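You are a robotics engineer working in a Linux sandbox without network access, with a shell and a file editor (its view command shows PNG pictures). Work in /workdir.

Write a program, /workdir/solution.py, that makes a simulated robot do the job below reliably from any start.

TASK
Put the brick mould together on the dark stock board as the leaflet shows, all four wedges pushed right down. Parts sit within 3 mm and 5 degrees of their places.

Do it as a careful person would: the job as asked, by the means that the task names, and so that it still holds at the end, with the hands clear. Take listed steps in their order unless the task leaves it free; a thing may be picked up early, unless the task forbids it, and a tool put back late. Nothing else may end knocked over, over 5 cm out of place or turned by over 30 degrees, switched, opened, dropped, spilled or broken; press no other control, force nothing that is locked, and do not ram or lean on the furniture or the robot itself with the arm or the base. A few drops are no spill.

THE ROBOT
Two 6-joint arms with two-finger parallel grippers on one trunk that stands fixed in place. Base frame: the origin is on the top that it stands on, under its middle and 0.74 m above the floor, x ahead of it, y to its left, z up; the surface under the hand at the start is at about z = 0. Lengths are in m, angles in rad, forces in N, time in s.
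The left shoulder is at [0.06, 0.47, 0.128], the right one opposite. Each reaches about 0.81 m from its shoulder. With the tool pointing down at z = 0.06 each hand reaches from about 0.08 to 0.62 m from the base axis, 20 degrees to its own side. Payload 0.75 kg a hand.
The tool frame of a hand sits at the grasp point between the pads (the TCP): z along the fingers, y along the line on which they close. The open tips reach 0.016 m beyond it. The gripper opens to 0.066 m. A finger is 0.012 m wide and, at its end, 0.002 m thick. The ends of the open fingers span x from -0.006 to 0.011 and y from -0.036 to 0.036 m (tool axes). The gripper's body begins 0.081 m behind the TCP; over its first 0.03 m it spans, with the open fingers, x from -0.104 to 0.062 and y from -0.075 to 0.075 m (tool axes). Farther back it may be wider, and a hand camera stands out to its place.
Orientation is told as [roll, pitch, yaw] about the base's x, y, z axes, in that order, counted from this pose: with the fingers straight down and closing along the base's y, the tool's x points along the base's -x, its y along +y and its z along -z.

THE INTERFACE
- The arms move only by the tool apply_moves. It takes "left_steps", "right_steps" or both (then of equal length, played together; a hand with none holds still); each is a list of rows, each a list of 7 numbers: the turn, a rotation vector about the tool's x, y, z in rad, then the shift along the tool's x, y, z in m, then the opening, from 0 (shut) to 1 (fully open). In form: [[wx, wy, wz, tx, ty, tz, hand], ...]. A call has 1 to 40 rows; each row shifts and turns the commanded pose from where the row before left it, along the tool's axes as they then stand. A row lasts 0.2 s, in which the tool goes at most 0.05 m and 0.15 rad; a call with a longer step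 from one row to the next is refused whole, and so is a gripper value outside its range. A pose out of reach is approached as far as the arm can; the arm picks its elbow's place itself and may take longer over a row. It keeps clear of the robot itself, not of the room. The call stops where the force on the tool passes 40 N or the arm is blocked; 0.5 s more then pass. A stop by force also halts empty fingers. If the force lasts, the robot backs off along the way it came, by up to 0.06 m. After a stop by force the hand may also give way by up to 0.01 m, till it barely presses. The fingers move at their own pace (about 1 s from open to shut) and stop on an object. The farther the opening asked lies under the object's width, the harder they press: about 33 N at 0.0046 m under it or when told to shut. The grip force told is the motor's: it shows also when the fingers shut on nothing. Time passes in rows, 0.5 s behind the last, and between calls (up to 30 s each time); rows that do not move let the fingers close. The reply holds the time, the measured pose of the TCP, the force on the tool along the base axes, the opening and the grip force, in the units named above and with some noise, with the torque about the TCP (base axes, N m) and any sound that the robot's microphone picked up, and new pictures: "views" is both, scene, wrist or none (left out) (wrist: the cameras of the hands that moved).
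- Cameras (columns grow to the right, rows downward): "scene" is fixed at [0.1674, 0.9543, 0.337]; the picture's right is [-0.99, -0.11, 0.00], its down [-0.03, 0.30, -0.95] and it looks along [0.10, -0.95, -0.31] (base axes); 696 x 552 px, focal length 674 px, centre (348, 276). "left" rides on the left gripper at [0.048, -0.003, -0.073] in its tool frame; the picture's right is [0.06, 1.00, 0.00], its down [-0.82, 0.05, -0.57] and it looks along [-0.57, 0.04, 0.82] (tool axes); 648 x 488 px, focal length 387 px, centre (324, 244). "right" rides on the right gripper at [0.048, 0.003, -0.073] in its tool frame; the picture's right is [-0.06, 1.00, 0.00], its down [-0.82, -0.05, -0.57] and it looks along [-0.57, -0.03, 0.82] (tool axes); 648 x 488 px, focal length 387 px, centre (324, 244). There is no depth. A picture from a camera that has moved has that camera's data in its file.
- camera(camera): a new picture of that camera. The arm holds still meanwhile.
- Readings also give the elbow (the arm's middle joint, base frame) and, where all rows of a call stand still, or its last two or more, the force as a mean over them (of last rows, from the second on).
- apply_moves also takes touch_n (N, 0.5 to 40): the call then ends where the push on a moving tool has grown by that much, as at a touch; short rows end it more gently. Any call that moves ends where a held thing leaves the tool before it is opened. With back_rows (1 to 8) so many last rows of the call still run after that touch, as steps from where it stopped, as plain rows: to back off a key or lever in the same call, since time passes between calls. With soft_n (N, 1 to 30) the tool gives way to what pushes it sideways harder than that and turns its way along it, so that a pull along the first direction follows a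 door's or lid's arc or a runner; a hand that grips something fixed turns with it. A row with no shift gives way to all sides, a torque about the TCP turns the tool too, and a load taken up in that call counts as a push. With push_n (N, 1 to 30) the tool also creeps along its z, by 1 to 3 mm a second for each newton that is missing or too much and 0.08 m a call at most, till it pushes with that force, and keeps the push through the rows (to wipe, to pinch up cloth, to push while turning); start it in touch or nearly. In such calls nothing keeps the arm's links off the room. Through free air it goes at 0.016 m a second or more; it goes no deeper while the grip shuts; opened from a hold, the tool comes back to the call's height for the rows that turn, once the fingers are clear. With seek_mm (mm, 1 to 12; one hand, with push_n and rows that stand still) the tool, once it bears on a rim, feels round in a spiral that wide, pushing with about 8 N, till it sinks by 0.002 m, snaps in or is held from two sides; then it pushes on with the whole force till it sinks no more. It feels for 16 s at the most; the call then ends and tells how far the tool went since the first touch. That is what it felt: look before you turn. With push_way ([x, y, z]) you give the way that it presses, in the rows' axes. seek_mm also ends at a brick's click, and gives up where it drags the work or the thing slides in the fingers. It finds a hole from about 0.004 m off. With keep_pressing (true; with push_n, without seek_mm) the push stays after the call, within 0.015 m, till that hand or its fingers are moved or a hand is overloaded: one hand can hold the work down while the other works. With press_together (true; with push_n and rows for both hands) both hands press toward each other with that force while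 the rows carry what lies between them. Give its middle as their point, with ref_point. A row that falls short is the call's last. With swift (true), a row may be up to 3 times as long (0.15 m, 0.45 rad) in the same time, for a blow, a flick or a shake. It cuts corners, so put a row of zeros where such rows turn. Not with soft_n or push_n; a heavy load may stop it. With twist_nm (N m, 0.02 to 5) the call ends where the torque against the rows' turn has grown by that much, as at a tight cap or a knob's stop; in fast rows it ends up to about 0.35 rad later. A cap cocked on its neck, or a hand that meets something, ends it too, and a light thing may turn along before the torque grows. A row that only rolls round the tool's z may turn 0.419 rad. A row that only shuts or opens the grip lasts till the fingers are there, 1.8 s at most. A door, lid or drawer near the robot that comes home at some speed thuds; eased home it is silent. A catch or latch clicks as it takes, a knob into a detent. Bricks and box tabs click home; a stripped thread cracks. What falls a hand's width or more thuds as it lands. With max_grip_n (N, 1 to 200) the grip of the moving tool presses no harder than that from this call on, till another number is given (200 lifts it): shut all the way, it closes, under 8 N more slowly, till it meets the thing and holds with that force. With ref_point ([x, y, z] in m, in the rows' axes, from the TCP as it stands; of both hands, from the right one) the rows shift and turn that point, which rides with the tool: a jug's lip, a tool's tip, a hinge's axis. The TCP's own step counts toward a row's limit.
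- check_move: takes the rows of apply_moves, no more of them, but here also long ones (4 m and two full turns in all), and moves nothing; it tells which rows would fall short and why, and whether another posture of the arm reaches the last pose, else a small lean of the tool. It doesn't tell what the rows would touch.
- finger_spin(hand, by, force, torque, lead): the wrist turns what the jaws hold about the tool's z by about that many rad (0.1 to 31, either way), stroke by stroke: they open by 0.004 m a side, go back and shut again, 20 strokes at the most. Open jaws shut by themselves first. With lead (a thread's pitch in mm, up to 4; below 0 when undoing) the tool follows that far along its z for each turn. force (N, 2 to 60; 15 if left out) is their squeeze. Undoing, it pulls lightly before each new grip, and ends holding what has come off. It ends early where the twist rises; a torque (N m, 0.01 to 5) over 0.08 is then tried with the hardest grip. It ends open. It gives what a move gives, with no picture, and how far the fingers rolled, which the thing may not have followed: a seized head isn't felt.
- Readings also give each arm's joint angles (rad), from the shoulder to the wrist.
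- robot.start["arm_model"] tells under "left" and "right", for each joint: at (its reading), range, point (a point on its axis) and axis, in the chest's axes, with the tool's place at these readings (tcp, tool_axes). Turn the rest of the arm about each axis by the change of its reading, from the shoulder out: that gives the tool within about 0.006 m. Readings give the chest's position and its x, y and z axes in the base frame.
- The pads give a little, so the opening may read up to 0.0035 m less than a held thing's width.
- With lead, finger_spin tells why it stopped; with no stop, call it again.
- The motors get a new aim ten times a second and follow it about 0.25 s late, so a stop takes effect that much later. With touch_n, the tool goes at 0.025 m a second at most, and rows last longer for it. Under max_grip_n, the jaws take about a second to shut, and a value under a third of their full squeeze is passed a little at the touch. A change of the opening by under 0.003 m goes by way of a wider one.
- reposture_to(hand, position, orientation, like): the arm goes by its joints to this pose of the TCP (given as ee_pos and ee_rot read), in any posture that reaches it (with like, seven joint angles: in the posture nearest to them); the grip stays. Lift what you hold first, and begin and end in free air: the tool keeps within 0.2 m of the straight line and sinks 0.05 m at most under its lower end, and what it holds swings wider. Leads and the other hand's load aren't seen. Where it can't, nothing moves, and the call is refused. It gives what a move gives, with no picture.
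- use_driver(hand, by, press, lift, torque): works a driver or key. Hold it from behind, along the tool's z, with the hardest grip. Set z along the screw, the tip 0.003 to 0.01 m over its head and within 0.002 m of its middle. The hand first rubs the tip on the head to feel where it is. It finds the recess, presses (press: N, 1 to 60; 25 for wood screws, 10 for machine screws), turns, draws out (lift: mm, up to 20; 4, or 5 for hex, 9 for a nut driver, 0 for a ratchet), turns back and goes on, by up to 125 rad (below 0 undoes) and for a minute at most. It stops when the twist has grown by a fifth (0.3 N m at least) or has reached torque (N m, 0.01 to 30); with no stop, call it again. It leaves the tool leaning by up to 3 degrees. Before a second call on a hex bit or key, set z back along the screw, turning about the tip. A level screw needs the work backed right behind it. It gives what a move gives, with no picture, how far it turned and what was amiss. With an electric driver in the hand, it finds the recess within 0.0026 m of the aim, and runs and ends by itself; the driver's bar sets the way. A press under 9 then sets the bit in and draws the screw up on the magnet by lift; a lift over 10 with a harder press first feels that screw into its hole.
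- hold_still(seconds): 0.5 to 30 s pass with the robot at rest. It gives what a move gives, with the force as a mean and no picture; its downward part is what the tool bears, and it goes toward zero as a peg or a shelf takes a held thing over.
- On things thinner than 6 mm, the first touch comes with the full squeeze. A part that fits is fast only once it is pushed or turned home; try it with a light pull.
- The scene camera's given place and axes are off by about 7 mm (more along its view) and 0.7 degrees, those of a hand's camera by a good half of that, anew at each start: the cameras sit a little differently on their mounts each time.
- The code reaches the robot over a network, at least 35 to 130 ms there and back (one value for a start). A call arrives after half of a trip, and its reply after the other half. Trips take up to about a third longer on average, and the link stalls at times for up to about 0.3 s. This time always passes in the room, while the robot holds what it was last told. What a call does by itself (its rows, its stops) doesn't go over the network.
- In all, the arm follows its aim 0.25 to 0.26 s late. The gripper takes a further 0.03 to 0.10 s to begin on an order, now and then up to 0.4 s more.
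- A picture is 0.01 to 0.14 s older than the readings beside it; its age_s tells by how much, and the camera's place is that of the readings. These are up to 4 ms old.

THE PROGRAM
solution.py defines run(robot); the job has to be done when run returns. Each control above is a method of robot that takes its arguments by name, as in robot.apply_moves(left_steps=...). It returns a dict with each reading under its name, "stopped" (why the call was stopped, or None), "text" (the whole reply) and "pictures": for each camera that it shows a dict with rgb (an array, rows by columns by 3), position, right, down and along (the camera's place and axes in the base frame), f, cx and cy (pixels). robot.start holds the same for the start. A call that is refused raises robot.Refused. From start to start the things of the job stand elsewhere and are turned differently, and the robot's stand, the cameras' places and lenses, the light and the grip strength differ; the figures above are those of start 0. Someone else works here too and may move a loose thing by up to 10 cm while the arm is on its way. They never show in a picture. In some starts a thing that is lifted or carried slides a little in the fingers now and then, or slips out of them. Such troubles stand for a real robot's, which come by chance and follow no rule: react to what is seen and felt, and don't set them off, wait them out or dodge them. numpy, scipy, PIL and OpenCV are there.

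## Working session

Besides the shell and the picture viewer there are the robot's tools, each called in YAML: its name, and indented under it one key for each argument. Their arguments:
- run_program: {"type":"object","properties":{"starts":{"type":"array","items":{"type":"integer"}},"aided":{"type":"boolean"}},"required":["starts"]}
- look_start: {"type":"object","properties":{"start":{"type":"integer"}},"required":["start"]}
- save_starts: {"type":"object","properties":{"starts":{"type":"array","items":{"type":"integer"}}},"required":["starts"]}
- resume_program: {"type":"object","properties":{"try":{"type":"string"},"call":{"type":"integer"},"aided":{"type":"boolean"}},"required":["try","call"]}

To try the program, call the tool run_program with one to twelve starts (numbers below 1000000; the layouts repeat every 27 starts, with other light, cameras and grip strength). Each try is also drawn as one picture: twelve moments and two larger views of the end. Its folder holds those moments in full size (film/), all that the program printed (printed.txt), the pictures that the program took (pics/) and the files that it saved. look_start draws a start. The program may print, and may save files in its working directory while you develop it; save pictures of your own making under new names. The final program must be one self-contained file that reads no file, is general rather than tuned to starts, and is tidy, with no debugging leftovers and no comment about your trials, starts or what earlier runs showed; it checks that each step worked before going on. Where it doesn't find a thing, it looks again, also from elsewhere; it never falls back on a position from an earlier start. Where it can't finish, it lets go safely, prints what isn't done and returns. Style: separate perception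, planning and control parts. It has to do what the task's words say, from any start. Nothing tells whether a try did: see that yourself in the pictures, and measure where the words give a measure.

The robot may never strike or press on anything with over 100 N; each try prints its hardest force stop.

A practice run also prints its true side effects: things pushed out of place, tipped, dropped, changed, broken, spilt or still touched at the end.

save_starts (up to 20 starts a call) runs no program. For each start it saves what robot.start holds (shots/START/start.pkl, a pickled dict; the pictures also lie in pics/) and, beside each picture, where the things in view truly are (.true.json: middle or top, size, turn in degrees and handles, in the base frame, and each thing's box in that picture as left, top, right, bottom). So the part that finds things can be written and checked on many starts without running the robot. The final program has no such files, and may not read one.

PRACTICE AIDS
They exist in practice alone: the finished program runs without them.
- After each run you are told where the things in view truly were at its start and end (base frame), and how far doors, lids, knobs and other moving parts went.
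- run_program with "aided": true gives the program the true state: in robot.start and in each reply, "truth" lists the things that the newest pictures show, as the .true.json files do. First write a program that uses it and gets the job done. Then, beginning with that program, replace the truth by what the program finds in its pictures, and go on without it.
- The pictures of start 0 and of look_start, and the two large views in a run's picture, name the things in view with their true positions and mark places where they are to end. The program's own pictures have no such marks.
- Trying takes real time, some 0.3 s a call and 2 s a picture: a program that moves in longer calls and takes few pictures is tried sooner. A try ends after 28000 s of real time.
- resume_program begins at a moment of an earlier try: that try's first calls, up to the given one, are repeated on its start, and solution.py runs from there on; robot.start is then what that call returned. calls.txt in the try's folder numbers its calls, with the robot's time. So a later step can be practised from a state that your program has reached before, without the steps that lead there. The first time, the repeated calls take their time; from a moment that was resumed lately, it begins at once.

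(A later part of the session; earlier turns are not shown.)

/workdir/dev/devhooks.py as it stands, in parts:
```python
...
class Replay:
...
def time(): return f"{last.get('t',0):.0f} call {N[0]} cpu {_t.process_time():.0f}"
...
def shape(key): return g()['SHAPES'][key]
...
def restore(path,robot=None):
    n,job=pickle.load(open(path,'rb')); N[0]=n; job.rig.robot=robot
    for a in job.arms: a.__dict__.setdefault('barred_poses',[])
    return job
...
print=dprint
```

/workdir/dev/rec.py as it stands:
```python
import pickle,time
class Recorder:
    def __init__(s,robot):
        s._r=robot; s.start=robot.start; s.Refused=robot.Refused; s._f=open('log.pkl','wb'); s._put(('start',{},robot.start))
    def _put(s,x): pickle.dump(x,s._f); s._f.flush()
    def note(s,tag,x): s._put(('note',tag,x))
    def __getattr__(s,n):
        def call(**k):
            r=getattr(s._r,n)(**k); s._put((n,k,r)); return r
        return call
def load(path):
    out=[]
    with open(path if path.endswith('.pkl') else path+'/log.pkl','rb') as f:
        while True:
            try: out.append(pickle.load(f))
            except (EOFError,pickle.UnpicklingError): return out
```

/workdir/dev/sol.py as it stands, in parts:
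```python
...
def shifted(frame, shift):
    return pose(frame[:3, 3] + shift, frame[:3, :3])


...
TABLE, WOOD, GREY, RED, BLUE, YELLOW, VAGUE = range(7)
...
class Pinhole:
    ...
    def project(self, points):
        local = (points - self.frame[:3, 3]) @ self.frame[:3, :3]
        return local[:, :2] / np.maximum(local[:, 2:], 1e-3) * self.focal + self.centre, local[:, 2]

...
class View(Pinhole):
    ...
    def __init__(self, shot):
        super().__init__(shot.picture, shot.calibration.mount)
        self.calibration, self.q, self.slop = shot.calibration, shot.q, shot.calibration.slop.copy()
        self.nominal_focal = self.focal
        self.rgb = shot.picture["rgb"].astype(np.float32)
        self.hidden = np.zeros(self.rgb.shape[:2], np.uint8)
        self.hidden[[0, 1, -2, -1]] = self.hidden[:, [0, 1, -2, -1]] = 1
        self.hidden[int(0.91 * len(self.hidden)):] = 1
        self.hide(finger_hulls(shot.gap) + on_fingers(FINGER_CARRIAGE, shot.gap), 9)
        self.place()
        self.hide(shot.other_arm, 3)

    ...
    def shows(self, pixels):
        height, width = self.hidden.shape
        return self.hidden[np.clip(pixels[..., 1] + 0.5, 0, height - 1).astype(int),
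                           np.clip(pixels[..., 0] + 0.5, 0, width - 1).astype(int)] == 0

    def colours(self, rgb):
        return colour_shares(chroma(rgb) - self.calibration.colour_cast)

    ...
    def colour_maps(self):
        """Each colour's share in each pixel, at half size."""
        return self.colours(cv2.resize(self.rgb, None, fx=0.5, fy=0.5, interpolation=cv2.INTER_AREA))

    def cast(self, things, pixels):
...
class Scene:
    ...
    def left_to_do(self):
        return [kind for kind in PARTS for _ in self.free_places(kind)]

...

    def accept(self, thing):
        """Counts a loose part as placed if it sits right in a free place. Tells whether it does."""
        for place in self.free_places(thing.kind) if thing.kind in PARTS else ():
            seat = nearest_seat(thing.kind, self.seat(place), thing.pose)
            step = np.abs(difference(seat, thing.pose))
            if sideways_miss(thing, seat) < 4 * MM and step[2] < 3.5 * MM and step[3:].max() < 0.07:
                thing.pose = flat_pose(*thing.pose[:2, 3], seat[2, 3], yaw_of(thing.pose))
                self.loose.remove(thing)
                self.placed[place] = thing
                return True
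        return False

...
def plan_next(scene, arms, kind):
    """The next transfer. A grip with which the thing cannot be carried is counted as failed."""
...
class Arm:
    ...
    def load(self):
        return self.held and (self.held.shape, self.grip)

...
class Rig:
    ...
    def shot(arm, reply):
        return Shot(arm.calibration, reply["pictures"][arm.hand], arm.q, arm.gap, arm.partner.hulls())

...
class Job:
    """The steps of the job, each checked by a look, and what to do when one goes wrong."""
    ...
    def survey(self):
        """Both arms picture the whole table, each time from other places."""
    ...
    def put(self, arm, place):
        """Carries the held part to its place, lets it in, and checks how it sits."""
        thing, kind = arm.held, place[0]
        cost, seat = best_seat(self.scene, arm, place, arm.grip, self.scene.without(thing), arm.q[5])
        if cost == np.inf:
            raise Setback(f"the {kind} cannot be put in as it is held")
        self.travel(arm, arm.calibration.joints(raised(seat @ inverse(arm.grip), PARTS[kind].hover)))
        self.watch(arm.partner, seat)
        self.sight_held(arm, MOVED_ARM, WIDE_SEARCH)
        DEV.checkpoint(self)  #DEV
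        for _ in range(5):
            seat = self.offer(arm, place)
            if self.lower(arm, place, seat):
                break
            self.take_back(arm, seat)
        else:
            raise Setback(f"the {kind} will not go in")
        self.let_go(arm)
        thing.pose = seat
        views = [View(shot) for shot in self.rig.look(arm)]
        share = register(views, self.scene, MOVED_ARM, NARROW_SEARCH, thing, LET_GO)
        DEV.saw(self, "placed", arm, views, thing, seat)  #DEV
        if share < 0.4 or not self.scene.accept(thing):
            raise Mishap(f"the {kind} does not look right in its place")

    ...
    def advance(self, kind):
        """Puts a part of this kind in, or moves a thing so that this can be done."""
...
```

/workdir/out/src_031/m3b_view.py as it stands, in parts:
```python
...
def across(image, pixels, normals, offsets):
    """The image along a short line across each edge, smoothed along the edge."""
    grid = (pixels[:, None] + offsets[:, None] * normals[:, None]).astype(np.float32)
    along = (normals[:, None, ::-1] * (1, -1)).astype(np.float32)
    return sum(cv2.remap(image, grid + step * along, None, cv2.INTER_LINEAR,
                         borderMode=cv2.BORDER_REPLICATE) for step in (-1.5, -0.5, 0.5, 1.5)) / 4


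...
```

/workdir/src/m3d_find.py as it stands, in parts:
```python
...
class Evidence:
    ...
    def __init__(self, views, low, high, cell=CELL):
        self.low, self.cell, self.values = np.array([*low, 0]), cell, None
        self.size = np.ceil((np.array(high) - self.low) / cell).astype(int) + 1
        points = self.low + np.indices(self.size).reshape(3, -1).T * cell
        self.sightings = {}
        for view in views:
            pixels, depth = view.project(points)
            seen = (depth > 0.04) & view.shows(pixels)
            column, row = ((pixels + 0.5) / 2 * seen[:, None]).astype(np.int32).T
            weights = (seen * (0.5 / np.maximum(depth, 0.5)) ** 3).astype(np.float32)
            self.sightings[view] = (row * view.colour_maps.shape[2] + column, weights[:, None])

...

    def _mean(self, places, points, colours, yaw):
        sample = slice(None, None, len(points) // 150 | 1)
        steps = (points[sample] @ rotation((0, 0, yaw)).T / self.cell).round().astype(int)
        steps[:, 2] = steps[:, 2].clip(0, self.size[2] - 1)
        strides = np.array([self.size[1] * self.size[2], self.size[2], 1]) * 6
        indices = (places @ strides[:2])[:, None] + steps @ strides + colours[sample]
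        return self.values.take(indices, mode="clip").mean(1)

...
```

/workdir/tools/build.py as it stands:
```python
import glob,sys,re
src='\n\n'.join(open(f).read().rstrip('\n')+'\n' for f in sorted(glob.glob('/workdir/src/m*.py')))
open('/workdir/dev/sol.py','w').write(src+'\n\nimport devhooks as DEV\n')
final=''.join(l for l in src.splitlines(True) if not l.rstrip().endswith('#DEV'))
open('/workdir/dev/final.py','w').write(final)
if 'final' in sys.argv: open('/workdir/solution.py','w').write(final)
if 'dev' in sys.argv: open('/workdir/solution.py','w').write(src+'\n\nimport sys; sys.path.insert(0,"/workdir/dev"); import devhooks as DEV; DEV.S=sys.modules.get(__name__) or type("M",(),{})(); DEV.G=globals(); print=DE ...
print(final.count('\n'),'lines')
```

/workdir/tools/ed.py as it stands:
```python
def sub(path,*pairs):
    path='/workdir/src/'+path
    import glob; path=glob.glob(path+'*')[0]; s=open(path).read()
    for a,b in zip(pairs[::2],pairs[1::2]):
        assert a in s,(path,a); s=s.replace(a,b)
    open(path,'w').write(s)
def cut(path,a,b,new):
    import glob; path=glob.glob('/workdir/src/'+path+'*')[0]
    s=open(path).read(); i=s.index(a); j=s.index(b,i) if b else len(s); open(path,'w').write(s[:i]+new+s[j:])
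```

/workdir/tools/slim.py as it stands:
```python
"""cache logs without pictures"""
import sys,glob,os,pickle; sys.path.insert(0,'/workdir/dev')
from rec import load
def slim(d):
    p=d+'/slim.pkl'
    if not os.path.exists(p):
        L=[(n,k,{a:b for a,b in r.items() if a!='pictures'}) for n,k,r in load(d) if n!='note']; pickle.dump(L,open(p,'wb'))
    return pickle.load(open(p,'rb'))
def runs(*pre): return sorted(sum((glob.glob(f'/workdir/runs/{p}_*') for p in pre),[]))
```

```bash
cd /workdir; export OMP_NUM_THREADS=1; cat > /tmp/w.py <<'EOF'
import sys,re,glob,pickle,os; sys.path.insert(0,'/workdir/tools')
import numpy as np
from slim import *
np.set_printoptions(precision=1,suppress=True)
for d in runs('023','026','027','034'):
    txt=open(d+'/dev.txt').read()
    if 'wiggled' not in txt: continue
    L=slim(d)
    for k in range(2,len(L)):
        for h in ('left','right'):
            rows=L[k][1].get(h+'_steps')
            if rows is not None and len(rows)==20 and L[k][2][h+'_grip_force']>15 and len(L[k-1][1].get(h+'_steps',[]))<12 and len(L[k+1][1].get(h+'_steps',[]))==3:
                a,b=np.array(L[k-1][2][h+'_ee_pos']),np.array(L[k][2][h+'_ee_pos']); out=(a-[0.06,0.47 if h=='left' else -0.47,0])*[1,1,0]; out/=np.linalg.norm(out)
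                print(d[-12:],k,h,'gap',L[k][2][h+'_finger_gap'],'shift',(b-a)*1e3,'outwards',round((b-a)@out*1e3,1),'out dir',out[:2]*10)
EOF
python3 /tmp/w.py | grep "gap 0.022"
```

```text
/023_start32 187 right gap 0.0227 shift [-1.4 -1.8 -4.6] outwards -2.3 out dir [6.9 7.2]
/023_start47 181 right gap 0.0226 shift [ 1.   0.6 -0.1] outwards 1.0 out dir [5.2 8.5]
/023_start56 165 right gap 0.0227 shift [-1.3  0.5 -3. ] outwards -0.5 out dir [7.  7.2]
/023_start57 216 right gap 0.0228 shift [-0.3 -0.7 -0.1] outwards -0.7 out dir [6.4 7.7]
026_start105 190 left gap 0.0227 shift [-0.8 -0.8 -3. ] outwards -0.1 out dir [ 7.5 -6.6]
026_start105 215 right gap 0.0227 shift [-1.   0.1  0.3] outwards -0.6 out dir [6.9 7.2]
026_start105 223 right gap 0.0227 shift [0.1 0.9 0.2] outwards 0.7 out dir [6.9 7.2]
/026_start81 203 right gap 0.0226 shift [ 1.  -0.1 -0.3] outwards 0.7 out dir [7.5 6.6]
/026_start89 210 left gap 0.0228 shift [ 0.8  0.2 -0.7] outwards 0.5 out dir [ 7.4 -6.7]
/026_start91 228 right gap 0.0224 shift [-1.8  0.7 -2.5] outwards -0.6 out dir [6.2 7.9]
/026_start92 215 right gap 0.0226 shift [ 1.5  0.9 -0.2] outwards 1.6 out dir [6. 8.]
/026_start95 210 right gap 0.0228 shift [ 1.7  1.2 -2.6] outwards 2.0 out dir [7.  7.2]
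/026_start98 167 right gap 0.0226 shift [ 0.8  0.3 -0.3] outwards 0.8 out dir [7.5 6.6]
027_start109 172 right gap 0.0227 shift [ 0.5  0.8 -0.1] outwards 0.9 out dir [5.7 8.2]
027_start120 206 left gap 0.0225 shift [ 0.9 -1.9 -2.5] outwards 2.0 out dir [ 7.2 -7. ]
027_start121 173 right gap 0.0227 shift [ 1.5  0.7 -0.4] outwards 1.5 out dir [6.8 7.3]
027_start121 199 left gap 0.0227 shift [ 0.8 -2.2 -4.3] outwards 2.1 out dir [ 7.4 -6.7]
027_start130 171 right gap 0.0226 shift [-1.4  0.6 -2.6] outwards -0.4 out dir [6.4 7.7]
027_start131 209 left gap 0.0226 shift [ 2.7 -0.7 -0.4] outwards 2.6 out dir [ 7.9 -6.1]
027_start133 165 left gap 0.0224 shift [-0.8 -0.1 -2.8] outwards -0.5 out dir [ 6.7 -7.4]
027_start133 189 right gap 0.0224 shift [-0.2  0.9 -2.7] outwards 0.5 out dir [7.4 6.7]
027_start134 176 left gap 0.0225 shift [-0.1 -0.7 -2.8] outwards 0.4 out dir [ 6.8 -7.4]
034_start205 231 right gap 0.0226 shift [ 2.5 -0.2 -0.2] outwards 2.1 out dir [8.7 5. ]
034_start205 271 left gap 0.0227 shift [-0.3  1.4 -2.6] outwards -1.3 out dir [ 5.8 -8.2]
034_start205 280 left gap 0.0227 shift [ 0.1  0.4 -0.3] outwards -0.3 out dir [ 5.8 -8.1]
034_start206 164 right gap 0.0226 shift [ 0.5 -0.7 -0.2] outwards -0.1 out dir [7.5 6.6]
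```

```bash
cd /workdir; export OMP_NUM_THREADS=1 OPENBLAS_NUM_THREADS=1; cat > /tmp/e.py <<'EOF'
import sys
sys.path.insert(0,'/workdir/tools')
from ed import *
sub('m3e','''    def accept(self, thing):''','''    def expect(self, thing, place, seat):
        """Guesses how a part sits once let go. A yoke has play lengthwise, and a wedge takes it along."""
        kind, number = place
        drift = (thing.pose - seat)[:3, 3] * (kind in ("yoke", "wedge"), 0, 0)
        thing.pose = shifted(seat, drift)
        if kind == "wedge":
            yoke = self.placed["yoke", number // 2]
            yoke.pose = shifted(yoke.pose, drift)

    def accept(self, thing):''')
sub('m6','''        thing.pose = seat
        views''','''        self.scene.expect(thing, place, seat)
        views''')
EOF
python3 /tmp/e.py && python3 tools/build.py final && awk 'length>110' solution.py; cat > tools/t_replay.py <<'EOF'
"""t_replay.py RUN ck : replay from a checkpoint with the logged replies"""
import sys,os; sys.path.insert(0,'/workdir/dev')
import sol,devhooks as DEV
from rec import load
DEV.LOUD=True; DEV.DRAW=False; DEV.OUT='/workdir/out/replay'
d='/workdir/runs/'+sys.argv[1]; R=DEV.Replay(load(d))
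for ck in map(int,sys.argv[2:]):
    job=DEV.restore(f'{d}/ck{ck:03d}.pkl',R); R.i=ck
    try: job.advance(job.scene.left_to_do[0])
    except sol.Setback as e: print('Setback',e)
EOF
python3 tools/t_replay.py 034_start205 210 284 | grep "placed\|Setback" | cut -c1-90; cp solution.py out/final_035.py
```

```text
2074 lines
   placed #235 0.96 moved [ -3.6  -1.   -1.6   9.5 -13.2  -4.6] slop [-0.4 -0.8 -0.7 -4.1 
   placed #310 0.90 moved [-3.5 -1.7 -1.  -9.9 -6.   2.6] slop [-0.2  1.3  0.9  7.4  0.5 -
```

run_program:
  starts: [207,208,209,210,211,212,213,214,215,216,217,218]

```text
start 207: the program ran to its end; ended at 963 s after 307 calls; force stops 0; side effects: none; picture: runs/035_start207/film.png
truly, at the start (base frame, m): frog block middle [0.119, -0.07, 0.01], turned 78.0 degrees; mould side middle [0.312, 0.163, 0.041], turned -3.0 degrees; mould end middle [0.284, 0.26, 0.041], turned -87.0 degrees; steel yoke middle [0.232, 0.324, 0.022], turned -107.0 degrees; wedge middle [0.499, 0.354, 0.031], turned 24.0 degrees; wedge middle [0.395, 0.252, 0.031], turned 156.0 degrees; mould side middle [0.394, -0.324, 0.041], turned -179.0 degrees; steel yoke middle [0.29, -0.532, 0.022], turned 11.0 degrees; wedge middle [0.371, -0.375, 0.031], turned 106.0 degrees; wedge middle [0.356, -0.447, 0.031], turned -82.0 degrees; wedge holder middle [0.46, -0.405, 0.024], turned -90.0 degrees; wedge holder middle [0.46, 0.245, 0.024], turned -90.0 degrees
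truly, at the end (base frame, m): mould side middle [0.316, -0.081, 0.061], turned 90.0 degrees; mould end middle [0.38, 0.042, 0.061], turned -90.0 degrees; steel yoke middle [0.38, 0.078, 0.089], turned 90.0 degrees; wedge middle [0.301, 0.078, 0.092], turned 0.0 degrees; wedge middle [0.459, 0.078, 0.092], turned 180.0 degrees; mould side middle [0.443, -0.081, 0.061], turned -90.0 degrees; mould end middle [0.379, -0.204, 0.061], turned -90.0 degrees; steel yoke middle [0.379, -0.239, 0.089], turned 90.0 degrees; wedge middle [0.458, -0.238, 0.092], turned 90.0 degrees; wedge middle [0.3, -0.24, 0.092], turned 0.0 degrees; wedge holder middle [0.46, -0.405, 0.024], turned -90.0 degrees; wedge holder middle [0.46, 0.245, 0.024], turned -90.0 degrees
Done: the mould is together.

start 208: the simulator could not run this start; take another

start 209: the simulator could not run this start; take another

start 210: the simulator could not run this start; take another

start 211: the simulator could not run this start; take another

start 212: the program ran to its end; ended at 986 s after 312 calls; force stops 0; side effects: none; picture: runs/035_start212/film.png
truly, at the start (base frame, m): frog block middle [0.153, 0.001, 0.01], turned 50.0 degrees; mould side middle [0.344, 0.295, 0.041], turned 3.0 degrees; mould end middle [0.19, 0.376, 0.041], turned -63.0 degrees; steel yoke middle [0.27, 0.509, 0.022], turned -122.0 degrees; wedge middle [0.533, 0.424, 0.031], turned -91.0 degrees; wedge middle [0.62, 0.363, 0.031], turned 103.0 degrees; mould side middle [0.381, -0.159, 0.041], turned -175.0 degrees; mould end middle [0.283, -0.221, 0.041], turned -92.0 degrees; steel yoke middle [0.231, -0.27, 0.022], turned 87.0 degrees; wedge middle [0.382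, -0.253, 0.031], turned -25.0 degrees; wedge middle [0.455, -0.342, 0.031], turned -14.0 degrees; wedge holder middle [0.46, -0.255, 0.024], turned -90.0 degrees; wedge holder middle [0.46, 0.395, 0.024], turned -90.0 degrees; leaflet middle [0.69, 0.08, 0.133], turned -90.0 degrees
truly, at the end (base frame, m): frog block middle [0.38, 0.07, 0.042], turned 90.0 degrees; mould side middle [0.444, 0.07, 0.061], turned -90.0 degrees; mould end middle [0.38, 0.193, 0.061], turned 90.0 degrees; steel yoke middle [0.381, 0.229, 0.089], turned 90.0 degrees; wedge middle [0.301, 0.229, 0.092], turned -90.0 degrees; wedge middle [0.46, 0.228, 0.092], turned 90.0 degrees; mould side middle [0.316, 0.071, 0.061], turned 90.0 degrees; mould end middle [0.38, -0.053, 0.061], turned -90.0 degrees; steel yoke middle [0.381, -0.088, 0.089], turned -90.0 degrees; wedge middle [0.46, -0.089, 0.092], turned 0.0 degrees; wedge middle [0.302, -0.088, 0.092], turned 0.0 degrees; wedge holder middle [0.46, 0.395, 0.024], turned -90.0 degrees
Done: the mould is together.

start 213: the program ran to its end; ended at 1003 s after 328 calls; force stops 0; side effects: none; picture: runs/035_start213/film.png
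truly, at the start (base frame, m): frog block middle [0.219, -0.064, 0.01], turned -109.0 degrees; mould side middle [0.376, 0.253, 0.041], turned 5.0 degrees; mould end middle [0.241, 0.314, 0.041], turned -104.0 degrees; steel yoke middle [0.313, 0.496, 0.022], turned -33.0 degrees; wedge middle [0.529, 0.398, 0.031], turned 70.0 degrees; wedge middle [0.448, 0.328, 0.036], turned 9.0 degrees; mould side middle [0.367, -0.209, 0.041], turned -176.0 degrees; mould end middle [0.264, -0.283, 0.041], turned -79.0 degrees; steel yoke middle [0.233, -0.335, 0.022], turned -88.0 degrees; wedge middle [0.394, -0.259, 0.031], turned 17.0 degrees; wedge middle [0.596, -0.288, 0.031], turned 178.0 degrees; wedge holder middle [0.46, -0.305, 0.024], turned -90.0 degrees; wedge holder middle [0.477, 0.343, 0.024], turned -87.0 degrees; leaflet middle [0.686, 0.07, 0.133], turned -86.0 degrees
truly, at the end (base frame, m): frog block middle [0.38, 0.02, 0.042], turned -90.0 degrees; mould side middle [0.444, 0.019, 0.061], turned -90.0 degrees; mould end middle [0.379, 0.143, 0.061], turned -90.0 degrees; steel yoke middle [0.38, 0.178, 0.089], turned -90.0 degrees; wedge middle [0.459, 0.178, 0.092], turned 90.0 degrees; wedge middle [0.3, 0.178, 0.092], turned 0.0 degrees; mould side middle [0.316, 0.02, 0.061], turned 90.0 degrees; steel yoke middle [0.38, -0.138, 0.089], turned -90.0 degrees; wedge holder middle [0.477, 0.343, 0.024], turned -87.0 degrees; wedge holder middle [0.46, -0.305, 0.024], turned -90.0 degrees
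Setback: stopped in row 11 (right hand): the held thing left the tool; the commanded pose is now the measured one
Done: the mould is together.

start 214: the simulator could not run this start; take another

start 215: the program did not end by itself; ended at 30 s after 8 calls; force stops 0; side effects: none; picture: runs/035_start215/film.png
truly, at the start (base frame, m): frog block middle [0.19, 0.032, 0.01], turned -76.0 degrees; mould side middle [0.383, 0.191, 0.041], turned 1.0 degrees; mould end middle [0.244, 0.27, 0.041], turned -55.0 degrees; steel yoke middle [0.425, 0.438, 0.022], turned 48.0 degrees; wedge middle [0.638, 0.227, 0.031], turned 0.0 degrees; wedge middle [0.53, 0.243, 0.031], turned 76.0 degrees; mould side middle [0.367, -0.269, 0.041], turned 177.0 degrees; mould end middle [0.216, -0.328, 0.041], turned -89.0 degrees; steel yoke middle [0.273, -0.453, 0.022], turned 24.0 degrees; wedge middle [0.36, -0.349, 0.031], turned -152.0 degrees; wedge middle [0.467, -0.459, 0.031], turned -89.0 degrees; wedge holder middle [0.46, 0.295, 0.024], turned -90.0 degrees; wedge holder middle [0.46, -0.355, 0.024], turned -90.0 degrees; leaflet middle [0.684, -0.023, 0.133], turned -87.0 degrees
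truly, at the end (base frame, m): frog block middle [0.19, 0.032, 0.01], turned -76.0 degrees; mould side middle [0.383, 0.191, 0.041], turned 1.0 degrees; mould end middle [0.244, 0.27, 0.041], turned -55.0 degrees; steel yoke middle [0.425, 0.438, 0.022], turned 48.0 degrees; wedge middle [0.638, 0.227, 0.031], turned 0.0 degrees; wedge middle [0.53, 0.243, 0.031], turned 76.0 degrees; mould side middle [0.367, -0.269, 0.041], turned 177.0 degrees; mould end middle [0.216, -0.328, 0.041], turned -89.0 degrees; steel yoke middle [0.273, -0.453, 0.022], turned 24.0 degrees; wedge middle [0.36, -0.349, 0.031], turned -152.0 degrees; wedge middle [0.467, -0.459, 0.031], turned -89.0 degrees; wedge holder middle [0.46, -0.355, 0.024], turned -90.0 degrees; wedge holder middle [0.46, 0.295, 0.024], turned -90.0 degrees

start 216: the simulator could not run this start; take another

start 217: the simulator could not run this start; take another

start 218: the program ran to its end; ended at 1065 s after 335 calls; force stops 0; side effects: none; picture: runs/035_start218/film.png
truly, at the start (base frame, m): frog block middle [0.105, -0.025, 0.01], turned 100.0 degrees; mould side middle [0.307, 0.202, 0.041], turned 0.0 degrees; mould end middle [0.217, 0.269, 0.041], turned -101.0 degrees; steel yoke middle [0.197, -0.03, 0.022], turned -7.0 degrees; wedge middle [0.52, 0.287, 0.031], turned -172.0 degrees; wedge middle [0.326, 0.261, 0.036], turned -3.0 degrees; mould side middle [0.355, -0.261, 0.041], turned 179.0 degrees; mould end middle [0.242, -0.335, 0.041], turned -74.0 degrees; steel yoke middle [0.264, -0.469, 0.022], turned -59.0 degrees; wedge middle [0.499, -0.103, 0.031], turned -80.0 degrees; wedge middle [0.347, -0.369, 0.031], turned -33.0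 degrees; wedge holder middle [0.41, -0.355, 0.024], turned -90.0 degrees; wedge holder middle [0.35, 0.316, 0.024], turned -95.0 degrees; leaflet middle [0.651, -0.069, 0.133], turned -90.0 degrees
truly, at the end (base frame, m): frog block middle [0.33, -0.03, 0.042], turned 90.0 degrees; mould side middle [0.266, -0.031, 0.061], turned 90.0 degrees; mould end middle [0.331, 0.092, 0.061], turned -90.0 degrees; steel yoke middle [0.33, 0.128, 0.089], turned 90.0 degrees; wedge middle [0.409, 0.128, 0.092], turned -180.0 degrees; wedge middle [0.25, 0.128, 0.092], turned 0.0 degrees; mould side middle [0.394, -0.031, 0.061], turned -90.0 degrees; mould end middle [0.329, -0.153, 0.061], turned -90.0 degrees; steel yoke middle [0.33, -0.188, 0.089], turned 90.0 degrees; wedge middle [0.41, -0.188, 0.092], turned -91.0 degrees; wedge middle [0.251, -0.189, 0.092], turned 0.0 degrees; wedge holder middle [0.41, -0.355, 0.024], turned -90.0 degrees; wedge holder middle [0.35, 0.316, 0.024], turned -95.0 degrees
Done: the mould is together.
```

```bash
cd /workdir; ls -la runs/035_start215 runs/035_start208 2>&1 | head -30; cat runs/035_start215/printed.txt; cat runs/035_start215/calls.txt; free -m; ulimit -a | grep -i "mem\|cpu"; cat /sys/fs/cgroup/memory.max 2>/dev/null; dmesg 2>/dev/null | tail -5; ps aux --sort=-rss | head -8 | cut -c1-200
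```

```text
runs/035_start208:
total 116
drwxr-xr-x   4 agent agent   4096 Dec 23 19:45 .
drwxr-xr-x 116 agent agent   4096 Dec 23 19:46 ..
drwxr-xr-x   2 agent agent   4096 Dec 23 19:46 .link
drwxr-xr-x   2 agent agent   4096 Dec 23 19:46 pics
-rw-r--r--   1 agent agent      0 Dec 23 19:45 printed.txt
-rw-r--r--   1 agent agent 100048 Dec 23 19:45 solution.py

runs/035_start215:
total 1052
drwxr-xr-x   4 agent agent   4096 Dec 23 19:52 .
drwxr-xr-x 116 agent agent   4096 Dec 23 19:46 ..
-rw-r--r--   1 agent agent    166 Jan  1  1970 calls.txt
drwxr-xr-x   2 agent agent   4096 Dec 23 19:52 film
-rw-r--r--   1 agent agent 952970 Jan  1  1970 film.png
drwxr-xr-x   2 agent agent   4096 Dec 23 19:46 pics
-rw-r--r--   1 agent agent      0 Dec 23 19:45 printed.txt
-rw-r--r--   1 agent agent 100048 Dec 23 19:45 solution.py
1 3.9 s apply_moves
2 7.1 s apply_moves
3 10.5 s apply_moves
4 13.6 s apply_moves
5 17.3 s apply_moves
6 20.1 s apply_moves
7 24.6 s apply_moves
8 29.7 s apply_moves
               total        used        free      shared  buff/cache   available
Mem:            3984         369        3491          13         361        3615
Swap:              0           0           0
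max locked memory           (kbytes, -l) 8192
max memory size             (kbytes, -m) unlimited
cpu time                   (seconds, -t) unlimited
virtual memory              (kbytes, -v) unlimited
USER       PID %CPU %MEM    VSZ   RSS TTY      STAT START   TIME COMMAND
root         1  0.2  0.3  64224 12476 ?        S<Ll 04:40   2:46 /process_api --firecracker-init --addr 0.0.0.0:2024 --max-ws-buffer-size 32768 --block-local-connections --log-vsock-port 5002 --contro
agent    27011  0.0  0.1   7112  4200 ?        R    20:26   0:00 ps aux --sort=-rss
agent    27013  0.0  0.0   7696  3376 ?        S    20:26   0:00 cut -c1-200
agent      440  0.0  0.0   6068  3360 ?        Ss   04:40   0:01 bash /dev/fd/3
agent    26997  0.0  0.0   6068  3360 ?        S    20:26   0:00 bash /dev/fd/3
agent    27012  0.0  0.0   7696  3348 ?        S    20:26   0:00 head -8
```

```bash
cd /workdir; export OMP_NUM_THREADS=1 OPENBLAS_NUM_THREADS=1; cat > tools/t_mem.py <<'EOF'
import sys,os,time,resource,pickle; sys.path.insert(0,'/workdir/dev')
import sol,devhooks as DEV
DEV.LOUD=True; DEV.DRAW=False; DEV.OUT='/workdir/out/replay'
rss=lambda:resource.getrusage(resource.RUSAGE_SELF).ru_maxrss//1024
print('import',rss(),time.process_time())
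f=open('/workdir/runs/'+sys.argv[1]+'/log.pkl','rb'); log=[pickle.load(f) for _ in range(10)]
print('log',rss())
for name in 'find_board find_leaflet find_missing find_dropped plan_next'.split():
    def wrap(fn,name=name):
        def g(*a,**k):
            t=time.process_time(); r=fn(*a,**k); print(name,rss(),'MB',round(time.process_time()-t,1),'s'); return r
        return g
    setattr(sol,name,wrap(getattr(sol,name)))
job=sol.Job(DEV.Replay(log)); job.survey(); sol.plan_next(job.scene,job.arms,'frog'); print(rss(),time.process_time())
EOF
python3 tools/t_mem.py 034_start206 | grep -v "cand\|^   "
```

```text
import 101 2.297743516
log 111
board [ 0.386 -0.025] [np.float64(0.87), np.float64(0.75)]
find_board 234 MB 6.4 s
find_leaflet 238 MB 0.8 s
find_missing 401 MB 19.8 s
find_missing 411 MB 3.2 s
find_dropped 411 MB 0.0 s
survey 30 call 8 cpu 58 {} leaflet [array([ 0.702, -0.115])] board [ 0.385 -0.029]
plan_next 411 MB 0.9 s
411 59.185307687
```

```bash
cd /workdir; export OMP_NUM_THREADS=1 OPENBLAS_NUM_THREADS=1; sed -n 28,62p src/m3d_find.py; cat > /tmp/e.py <<'EOF'
import sys
sys.path.insert(0,'/workdir/tools')
from ed import *
cut('m3d','        points = self.low + np.indices(self.size)','    def _mean(','''        slabs = np.array_split(np.arange(self.size.prod(), dtype=np.int32), 16)
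        self.sightings = {view: [self._sighting(view, cells) for cells in slabs] for view in views}

    def _sighting(self, view, cells):
        """Those of the cells that a view shows, their pixels in its colour maps, and their weights."""
        pixels, depth = view.project(self.low + np.transpose(np.unravel_index(cells, self.size)) * self.cell)
        seen = (depth > 0.04) & view.shows(pixels)
        column, row = ((pixels[seen] + 0.5) / 2).astype(np.int32).T
        weights = (0.5 / np.maximum(depth[seen, None], 0.5)) ** 3
        return cells[seen], row * view.colour_maps.shape[2] + column, weights.astype(np.float32)

    def weigh(self, things):
        """Works out the values, leaving aside the colours that these known things account for."""
        self.values = total = np.full((self.size.prod(), 6), 0.3 * np.log(0.1), np.float32)
        count = np.full((len(total), 1), 0.3, np.float32)
        for view, sightings in self.sightings.items():
            shares = view.colour_maps.copy()
            for thing in things:
                outline = view.outline(thing.corners)
                for colour in set(thing.shape.colours) - {VAGUE} if len(outline) else ():
                    cv2.fillConvexPoly(shares[colour], outline // 2, 0)
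            logs = np.log(0.04 + 0.71 * shares + 0.25 * (1 - shares[TABLE])).reshape(6, -1).T.copy()
            for cells, pixels, weights in sightings:
                total[cells] += logs.take(pixels, axis=0) * weights
                count[cells] += weights
        np.exp(total / count, out=self.values)
        return self

''')
sub('m3b','self.rgb = shot.picture["rgb"].astype(np.float32)','self.rgb = shot.picture["rgb"]',
'''        return self.colours(cv2.resize(self.rgb, None, fx=0.5, fy=0.5, interpolation=cv2.INTER_AREA))
''','''        return self.colours(cv2.resize(np.float32(self.rgb), None, fx=0.5, fy=0.5, interpolation=cv2.INTER_AREA))
''')
EOF
grep -n "across(" src/*.py; grep -n "\.rgb" src/*.py dev/devhooks.py
```

```text
class Evidence:
    """For each colour and each cell of a box on the table, how well the views agree on it."""

    def __init__(self, views, low, high, cell=CELL):
        self.low, self.cell, self.values = np.array([*low, 0]), cell, None
        self.size = np.ceil((np.array(high) - self.low) / cell).astype(int) + 1
        points = self.low + np.indices(self.size).reshape(3, -1).T * cell
        self.sightings = {}
        for view in views:
            pixels, depth = view.project(points)
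            seen = (depth > 0.04) & view.shows(pixels)
            column, row = ((pixels + 0.5) / 2 * seen[:, None]).astype(np.int32).T
            weights = (seen * (0.5 / np.maximum(depth, 0.5)) ** 3).astype(np.float32)
            self.sightings[view] = (row * view.colour_maps.shape[2] + column, weights[:, None])

    def weigh(self, things):
        """Works out the values, leaving aside the colours that these known things account for."""
        total, count = np.float32(0.3 * np.log(0.1)), np.float32(0.3)
        for view, (pixels, weights) in self.sightings.items():
            shares = view.colour_maps.copy()
            for thing in things:
                outline = view.outline(thing.corners)
                for colour in set(thing.shape.colours) - {VAGUE} if len(outline) else ():
                    cv2.fillConvexPoly(shares[colour], outline // 2, 0)
            logs = np.log(0.04 + 0.71 * shares + 0.25 * (1 - shares[TABLE])).reshape(6, -1).T.copy()
            total, count = total + logs.take(pixels, axis=0) * weights, count + weights
        self.values = np.exp(total / count)
        return self

    def _mean(self, places, points, colours, yaw):
        sample = slice(None, None, len(points) // 150 | 1)
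        steps = (points[sample] @ rotation((0, 0, yaw)).T / self.cell).round().astype(int)
        steps[:, 2] = steps[:, 2].clip(0, self.size[2] - 1)
src/m3b_view.py:31:def across(image, pixels, normals, offsets):
src/m3b_view.py:102:        lines = across(grey, pixels, normals, offsets)
src/m3b_view.py:218:        lines = across(self.view.rgb, self.pixels, self.normals, offsets)
src/m3b_view.py:124:        self.rgb = shot.picture["rgb"].astype(np.float32)
src/m3b_view.py:125:        self.hidden = np.zeros(self.rgb.shape[:2], np.uint8)
src/m3b_view.py:160:        return self.colours(cv2.resize(self.rgb, None, fx=0.5, fy=0.5, interpolation=cv2.INTER_AREA))
src/m3b_view.py:218:        lines = across(self.view.rgb, self.pixels, self.normals, offsets)
dev/devhooks.py:33:    im=np.clip(v.rgb[:,:,::-1]*np.where(v.hidden[...,None],.6,1),0,255).astype(np.uint8)
```

```bash
cd /workdir; export OMP_NUM_THREADS=1 OPENBLAS_NUM_THREADS=1; python3 tools/t_mem.py 034_start206 > /tmp/before.txt; sed -i 's/^        return self.colours(cv2.resize(np.float32(self.rgb), None, fx=0.5, fy=0.5, interpolation=cv2.INTER_AREA))$/        half = cv2.resize(np.float32(self.rgb), None, fx=0.5, fy=0.5, interpolation=cv2.INTER_AREA)\n        return self.colours(half)/' /tmp/e.py; cat >> /tmp/e.py <<'EOF'
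sub('m3b','lines = across(self.view.rgb,','lines = across(np.float32(self.view.rgb),')
EOF
python3 /tmp/e.py; sed -n 156,163p src/m3b_view.py; python3 tools/build.py; python3 tools/t_mem.py 034_start206 > /tmp/after.txt; diff /tmp/before.txt /tmp/after.txt | cut -c1-200
```

```text
    def colour_maps(self):
        """Each colour's share in each pixel, at half size."""
        return self.colours(cv2.resize(np.float32(self.rgb), None, fx=0.5, fy=0.5, interpolation=cv2.INTER_AREA))

    def cast(self, things, pixels):
        """What each pixel should show: depth, (thing, solid, face), colour and surface normal."""
2079 lines
1c1
< import 101 1.135631066
---
> import 101 1.461700347
4c4
< find_board 233 MB 4.4 s
---
> find_board 182 MB 5.6 s
6c6
< find_leaflet 241 MB 0.7 s
---
> find_leaflet 182 MB 0.6 s
12,15c12,15
< find_missing 410 MB 24.9 s
< find_missing 418 MB 5.0 s
< find_dropped 418 MB 0.0 s
< survey 30 call 8 cpu 69 {} leaflet [array([ 0.702, -0.115])] board [ 0.385 -0.029]
---
> find_missing 246 MB 20.0 s
> find_missing 384 MB 2.6 s
> find_dropped 402 MB 0.0 s
> survey 30 call 8 cpu 58 {} leaflet [array([ 0.702, -0.115])] board [ 0.385 -0.029]
17,18c17,18
< plan_next 418 MB 1.0 s
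< 418 69.803687871
---
> plan_next 402 MB 0.9 s
> 402 59.321245153
```

```bash
cd /workdir && ls && wc -l src/*.py && cat tools/t_mem.py && cat src/m3d_find.py
```

```text
dev
out
pics
runs
shots
solution.py
src
start0
tools
   105 src/m0_geometry.py
   153 src/m1a_solids.py
    30 src/m1b_parts.py
    51 src/m2a_linkage.py
    31 src/m2b_hand.py
    39 src/m3a_calibration.py
   239 src/m3b_view.py
   111 src/m3c_fit.py
   164 src/m3d_find.py
   217 src/m3e_scene.py
   405 src/m4_plan.py
   192 src/m5_control.py
   343 src/m6_job.py
  2080 total
import sys,os,time,resource,pickle; sys.path.insert(0,'/workdir/dev')
import sol,devhooks as DEV
DEV.LOUD=True; DEV.DRAW=False; DEV.OUT='/workdir/out/replay'
rss=lambda:resource.getrusage(resource.RUSAGE_SELF).ru_maxrss//1024
print('import',rss(),time.process_time())
f=open('/workdir/runs/'+sys.argv[1]+'/log.pkl','rb'); log=[pickle.load(f) for _ in range(10)]
print('log',rss())
for name in 'find_board find_leaflet find_missing find_dropped plan_next'.split():
    def wrap(fn,name=name):
        def g(*a,**k):
            t=time.process_time(); r=fn(*a,**k); print(name,rss(),'MB',round(time.process_time()-t,1),'s'); return r
        return g
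    setattr(sol,name,wrap(getattr(sol,name)))
job=sol.Job(DEV.Replay(log)); job.survey(); sol.plan_next(job.scene,job.arms,'frog'); print(rss(),time.process_time())
CELL = 5 * MM


class Template:
    """Points that show a resting thing's colours from above, and points beside it that do not."""

    def __init__(self, kind, rest, swing, stride=1):
        self.kind, self.rest = kind, rest
        shape, corners = SHAPES[kind], moved(rest, SHAPES[kind].corners)
        reach = np.linalg.norm(corners[:, :2], axis=1).max()
        self.yaws = np.linspace(-swing, swing, int(2 * swing * reach / (1.2 * CELL * stride)) + 1)
        ticks = np.arange(-reach - 4 * CELL * stride, reach + 4 * CELL * stride, CELL * stride)
        spots = np.array([(x, y, 0) for x in ticks - ticks.mean() for y in ticks - ticks.mean()])
        eye = UP * 50
        depth, solid, _ = shape.cast(moved(inverse(rest), eye), (spots - eye) @ rest[:3, :3])
        on = np.isfinite(depth)
        tops = eye + (spots[on] - eye) * depth[on, None]
        colours = np.minimum(shape.colours[solid[on]], YELLOW)
        under = shape.solid_distances(moved(inverse(rest), tops - 13 * MM * UP))
        solid_under = under.min(1) < 0
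        self.points = np.vstack([tops - MM * UP, tops[solid_under] - 13 * MM * UP])
        self.colours = np.r_[colours, np.minimum(shape.colours[under.argmin(1)[solid_under]], YELLOW)]
        gaps, nearest = cKDTree(tops[:, :2]).query(spots[:, :2])
        ring = (gaps > 1.9 * CELL * stride) & (gaps < 3.1 * CELL * stride)
        self.ring = np.c_[spots[ring, :2], tops[nearest[ring], 2] - MM]
        self.ring_colours = colours[nearest[ring]]
        self.core = np.linalg.norm(self.points[:, :2], axis=1) < 1.7 * CELL * stride


class Evidence:
    """For each colour and each cell of a box on the table, how well the views agree on it."""

    def __init__(self, views, low, high, cell=CELL):
        self.low, self.cell, self.values = np.array([*low, 0]), cell, None
        self.size = np.ceil((np.array(high) - self.low) / cell).astype(int) + 1
        slabs = np.array_split(np.arange(self.size.prod(), dtype=np.int32), 16)
        self.sightings = {view: [self._sighting(view, cells) for cells in slabs] for view in views}

    def _sighting(self, view, cells):
        """Those of the cells that a view shows, their pixels in its colour maps, and their weights."""
        pixels, depth = view.project(self.low + np.transpose(np.unravel_index(cells, self.size)) * self.cell)
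        seen = (depth > 0.04) & view.shows(pixels)
        column, row = ((pixels[seen] + 0.5) / 2).astype(np.int32).T
        weights = (0.5 / np.maximum(depth[seen, None], 0.5)) ** 3
        return cells[seen], row * view.colour_maps.shape[2] + column, weights.astype(np.float32)

    def weigh(self, things):
        """Works out the values, leaving aside the colours that these known things account for."""
        self.values = total = np.full((self.size.prod(), 6), 0.3 * np.log(0.1), np.float32)
        count = np.full((len(total), 1), 0.3, np.float32)
        for view, sightings in self.sightings.items():
            shares = view.colour_maps.copy()
            for thing in things:
                outline = view.outline(thing.corners)
                for colour in set(thing.shape.colours) - {VAGUE} if len(outline) else ():
                    cv2.fillConvexPoly(shares[colour], outline // 2, 0)
            logs = np.log(0.04 + 0.71 * shares + 0.25 * (1 - shares[TABLE])).reshape(6, -1).T.copy()
            for cells, pixels, weights in sightings:
                total[cells] += logs.take(pixels, axis=0) * weights
                count[cells] += weights
        np.exp(total / count, out=self.values)
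        return self

    def _mean(self, places, points, colours, yaw):
        sample = slice(None, None, len(points) // 150 | 1)
        steps = (points[sample] @ rotation((0, 0, yaw)).T / self.cell).round().astype(int)
        steps[:, 2] = steps[:, 2].clip(0, self.size[2] - 1)
        strides = np.array([self.size[1] * self.size[2], self.size[2], 1]) * 6
        indices = (places @ strides[:2])[:, None] + steps @ strides + colours[sample]
        return self.values.take(indices, mode="clip").mean(1)

    def candidates(self, template, count):
        """The likeliest poses of a template, each with its score."""
        everywhere = np.indices(self.size[:2]).reshape(2, -1).T
        core = self._mean(everywhere, template.points[template.core], template.colours[template.core], 0)
        places = everywhere[np.argsort(-core)[:1500]]
        scores = np.array([self._mean(places, template.points, template.colours, yaw)
                           - self._mean(places, template.ring, template.ring_colours, yaw)
                           for yaw in template.yaws])
        best, spots, found = scores.max(0), self.low[:2] + places * self.cell, []
        while len(found) < count and best.max() > 0.15:
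            k = best.argmax()
            yaw = template.yaws[scores[:, k].argmax()]
            found.append((best[k], flat_pose(*spots[k], 0, yaw) @ template.rest))
            best[np.linalg.norm(spots - spots[k], axis=1) < 0.025] = 0
        return found


UPRIGHT = np.eye(4)
LYING_WEDGE = pose((-0.05, 0, 2.8 * MM), rotation((0, np.pi / 2 - 0.168, 0)))
LYING_YOKE = pose((0, 36.75 * MM, 11.5 * MM), rotation((np.pi / 2, 0, 0)))
RESTS = dict.fromkeys(SHAPES, [UPRIGHT]) | {"wedge": [UPRIGHT, LYING_WEDGE], "yoke": [UPRIGHT, LYING_YOKE]}


@functools.cache
def templates(kind):
    if kind in ("board", "leaflet"):
        return [Template(kind, UPRIGHT, 0.35 * (kind == "leaflet"), stride=2)]
    return [Template(kind, rest, np.pi / 2 * (kind != "wedge") if rest is UPRIGHT else np.pi)
            for rest in RESTS[kind]]


def best_views(views, thing, count):
    """The views that show the most of a thing, the near ones counting for more."""
    def merit(view):
        pixels, depth = view.project(thing.outline)
        return (view.shows(pixels) & (depth > 0.02)).mean() / max(depth.mean(), 0.05)
    return sorted((view for view in views if merit(view) > 0.3), key=merit, reverse=True)[:count]


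def look_alikes(kind, frame):
    """A pose, and those that are easily mistaken for it."""
    if kind == "side":
        return [frame @ flat_pose(x, 0, 0, turn) for x in (0, -0.015, 0.015) for turn in (0, np.pi)]
    if kind == "wedge" and tilt_of(frame) < 1:
        return [frame, frame @ flat_pose(0, 0, 0, np.pi / 4)]
    if kind == "yoke" and tilt_of(frame) > 1:
        return [frame, nudged(frame, (0, 0, 70 * MM, 0, np.pi, 0))]
    return [frame]


def settle(views, things, kind, starts, reaches=(8, 5, 3)):
    """The best fit of a thing from these rough poses: how well the pictures bear it out, and the thing."""
    seeing, results = best_views(views, Thing(kind, starts[0]), 6), []
    for thing in (Thing(kind, start) for start in starts if seeing):
        fit(seeing, things + [thing], [Unknown(thing, leeway(thing, things))], reaches)
        results.append((support(seeing, things + [thing], thing)[0], thing))
    return max(results, key=lambda result: result[0], default=(0, Thing(kind, starts[0])))


def overlaps(thing, things):
    inner = thing.outline + 0.25 * (thing.centre - thing.outline)
    return any((other.shape.solid_distances(moved(inverse(other.pose), inner)).min(1) < 0).mean() > 0.3
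               or other.kind == thing.kind and np.linalg.norm(other.centre - thing.centre) < 0.015
               for other in things if (thing.kind, other.kind) != ("wedge", "holder"))


def nearest_rest(thing):
    """The way of resting on the table that is most like the thing's present pose."""
    turned = [UPRIGHT] + [each for rest in RESTS[thing.kind][1:] for each in turned_seats(thing.kind, rest)]
    return max(turned, key=lambda rest: rest[2, :3] @ thing.pose[2, :3])


def leeway(thing, things):
    """How a resting thing's pose may be off. Wedges and yokes may lean on their neighbours."""
    leaning = thing.kind in ("wedge", "yoke") and any(
        other.distance(thing.outline) < 3 * MM for other in things if other is not thing)
    askew = np.abs(nearest_rest(thing)[2] - thing.pose[2]) > (0.02, 0.02, 0.02, 2 * MM)
    return TUMBLED if leaning or askew.any() else STANDING


def find(views, evidence, things, kind, count, least):
    """Up to so many more things of a kind that the pictures bear out by at least this share."""
    evidence.weigh(things)
    options = [option for template in templates(kind) for option in evidence.candidates(template, count + 3)]
    found = []
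    for _, frame in sorted(options, key=lambda option: -option[0]):
        if len(found) < count and not overlaps(Thing(kind, frame), things + found):
            share, thing = settle(views, things + found, kind, look_alikes(kind, frame),
                                  (20, 12, 6, 3) if kind == "leaflet" else (8, 5, 3))
            if share < 0.6: print(f"   cand {kind} {share:.2f} {frame[:3, 3].round(3)}")  #DEV
            if share > least and not overlaps(thing, things + found):
                found.append(thing)
    return found
```

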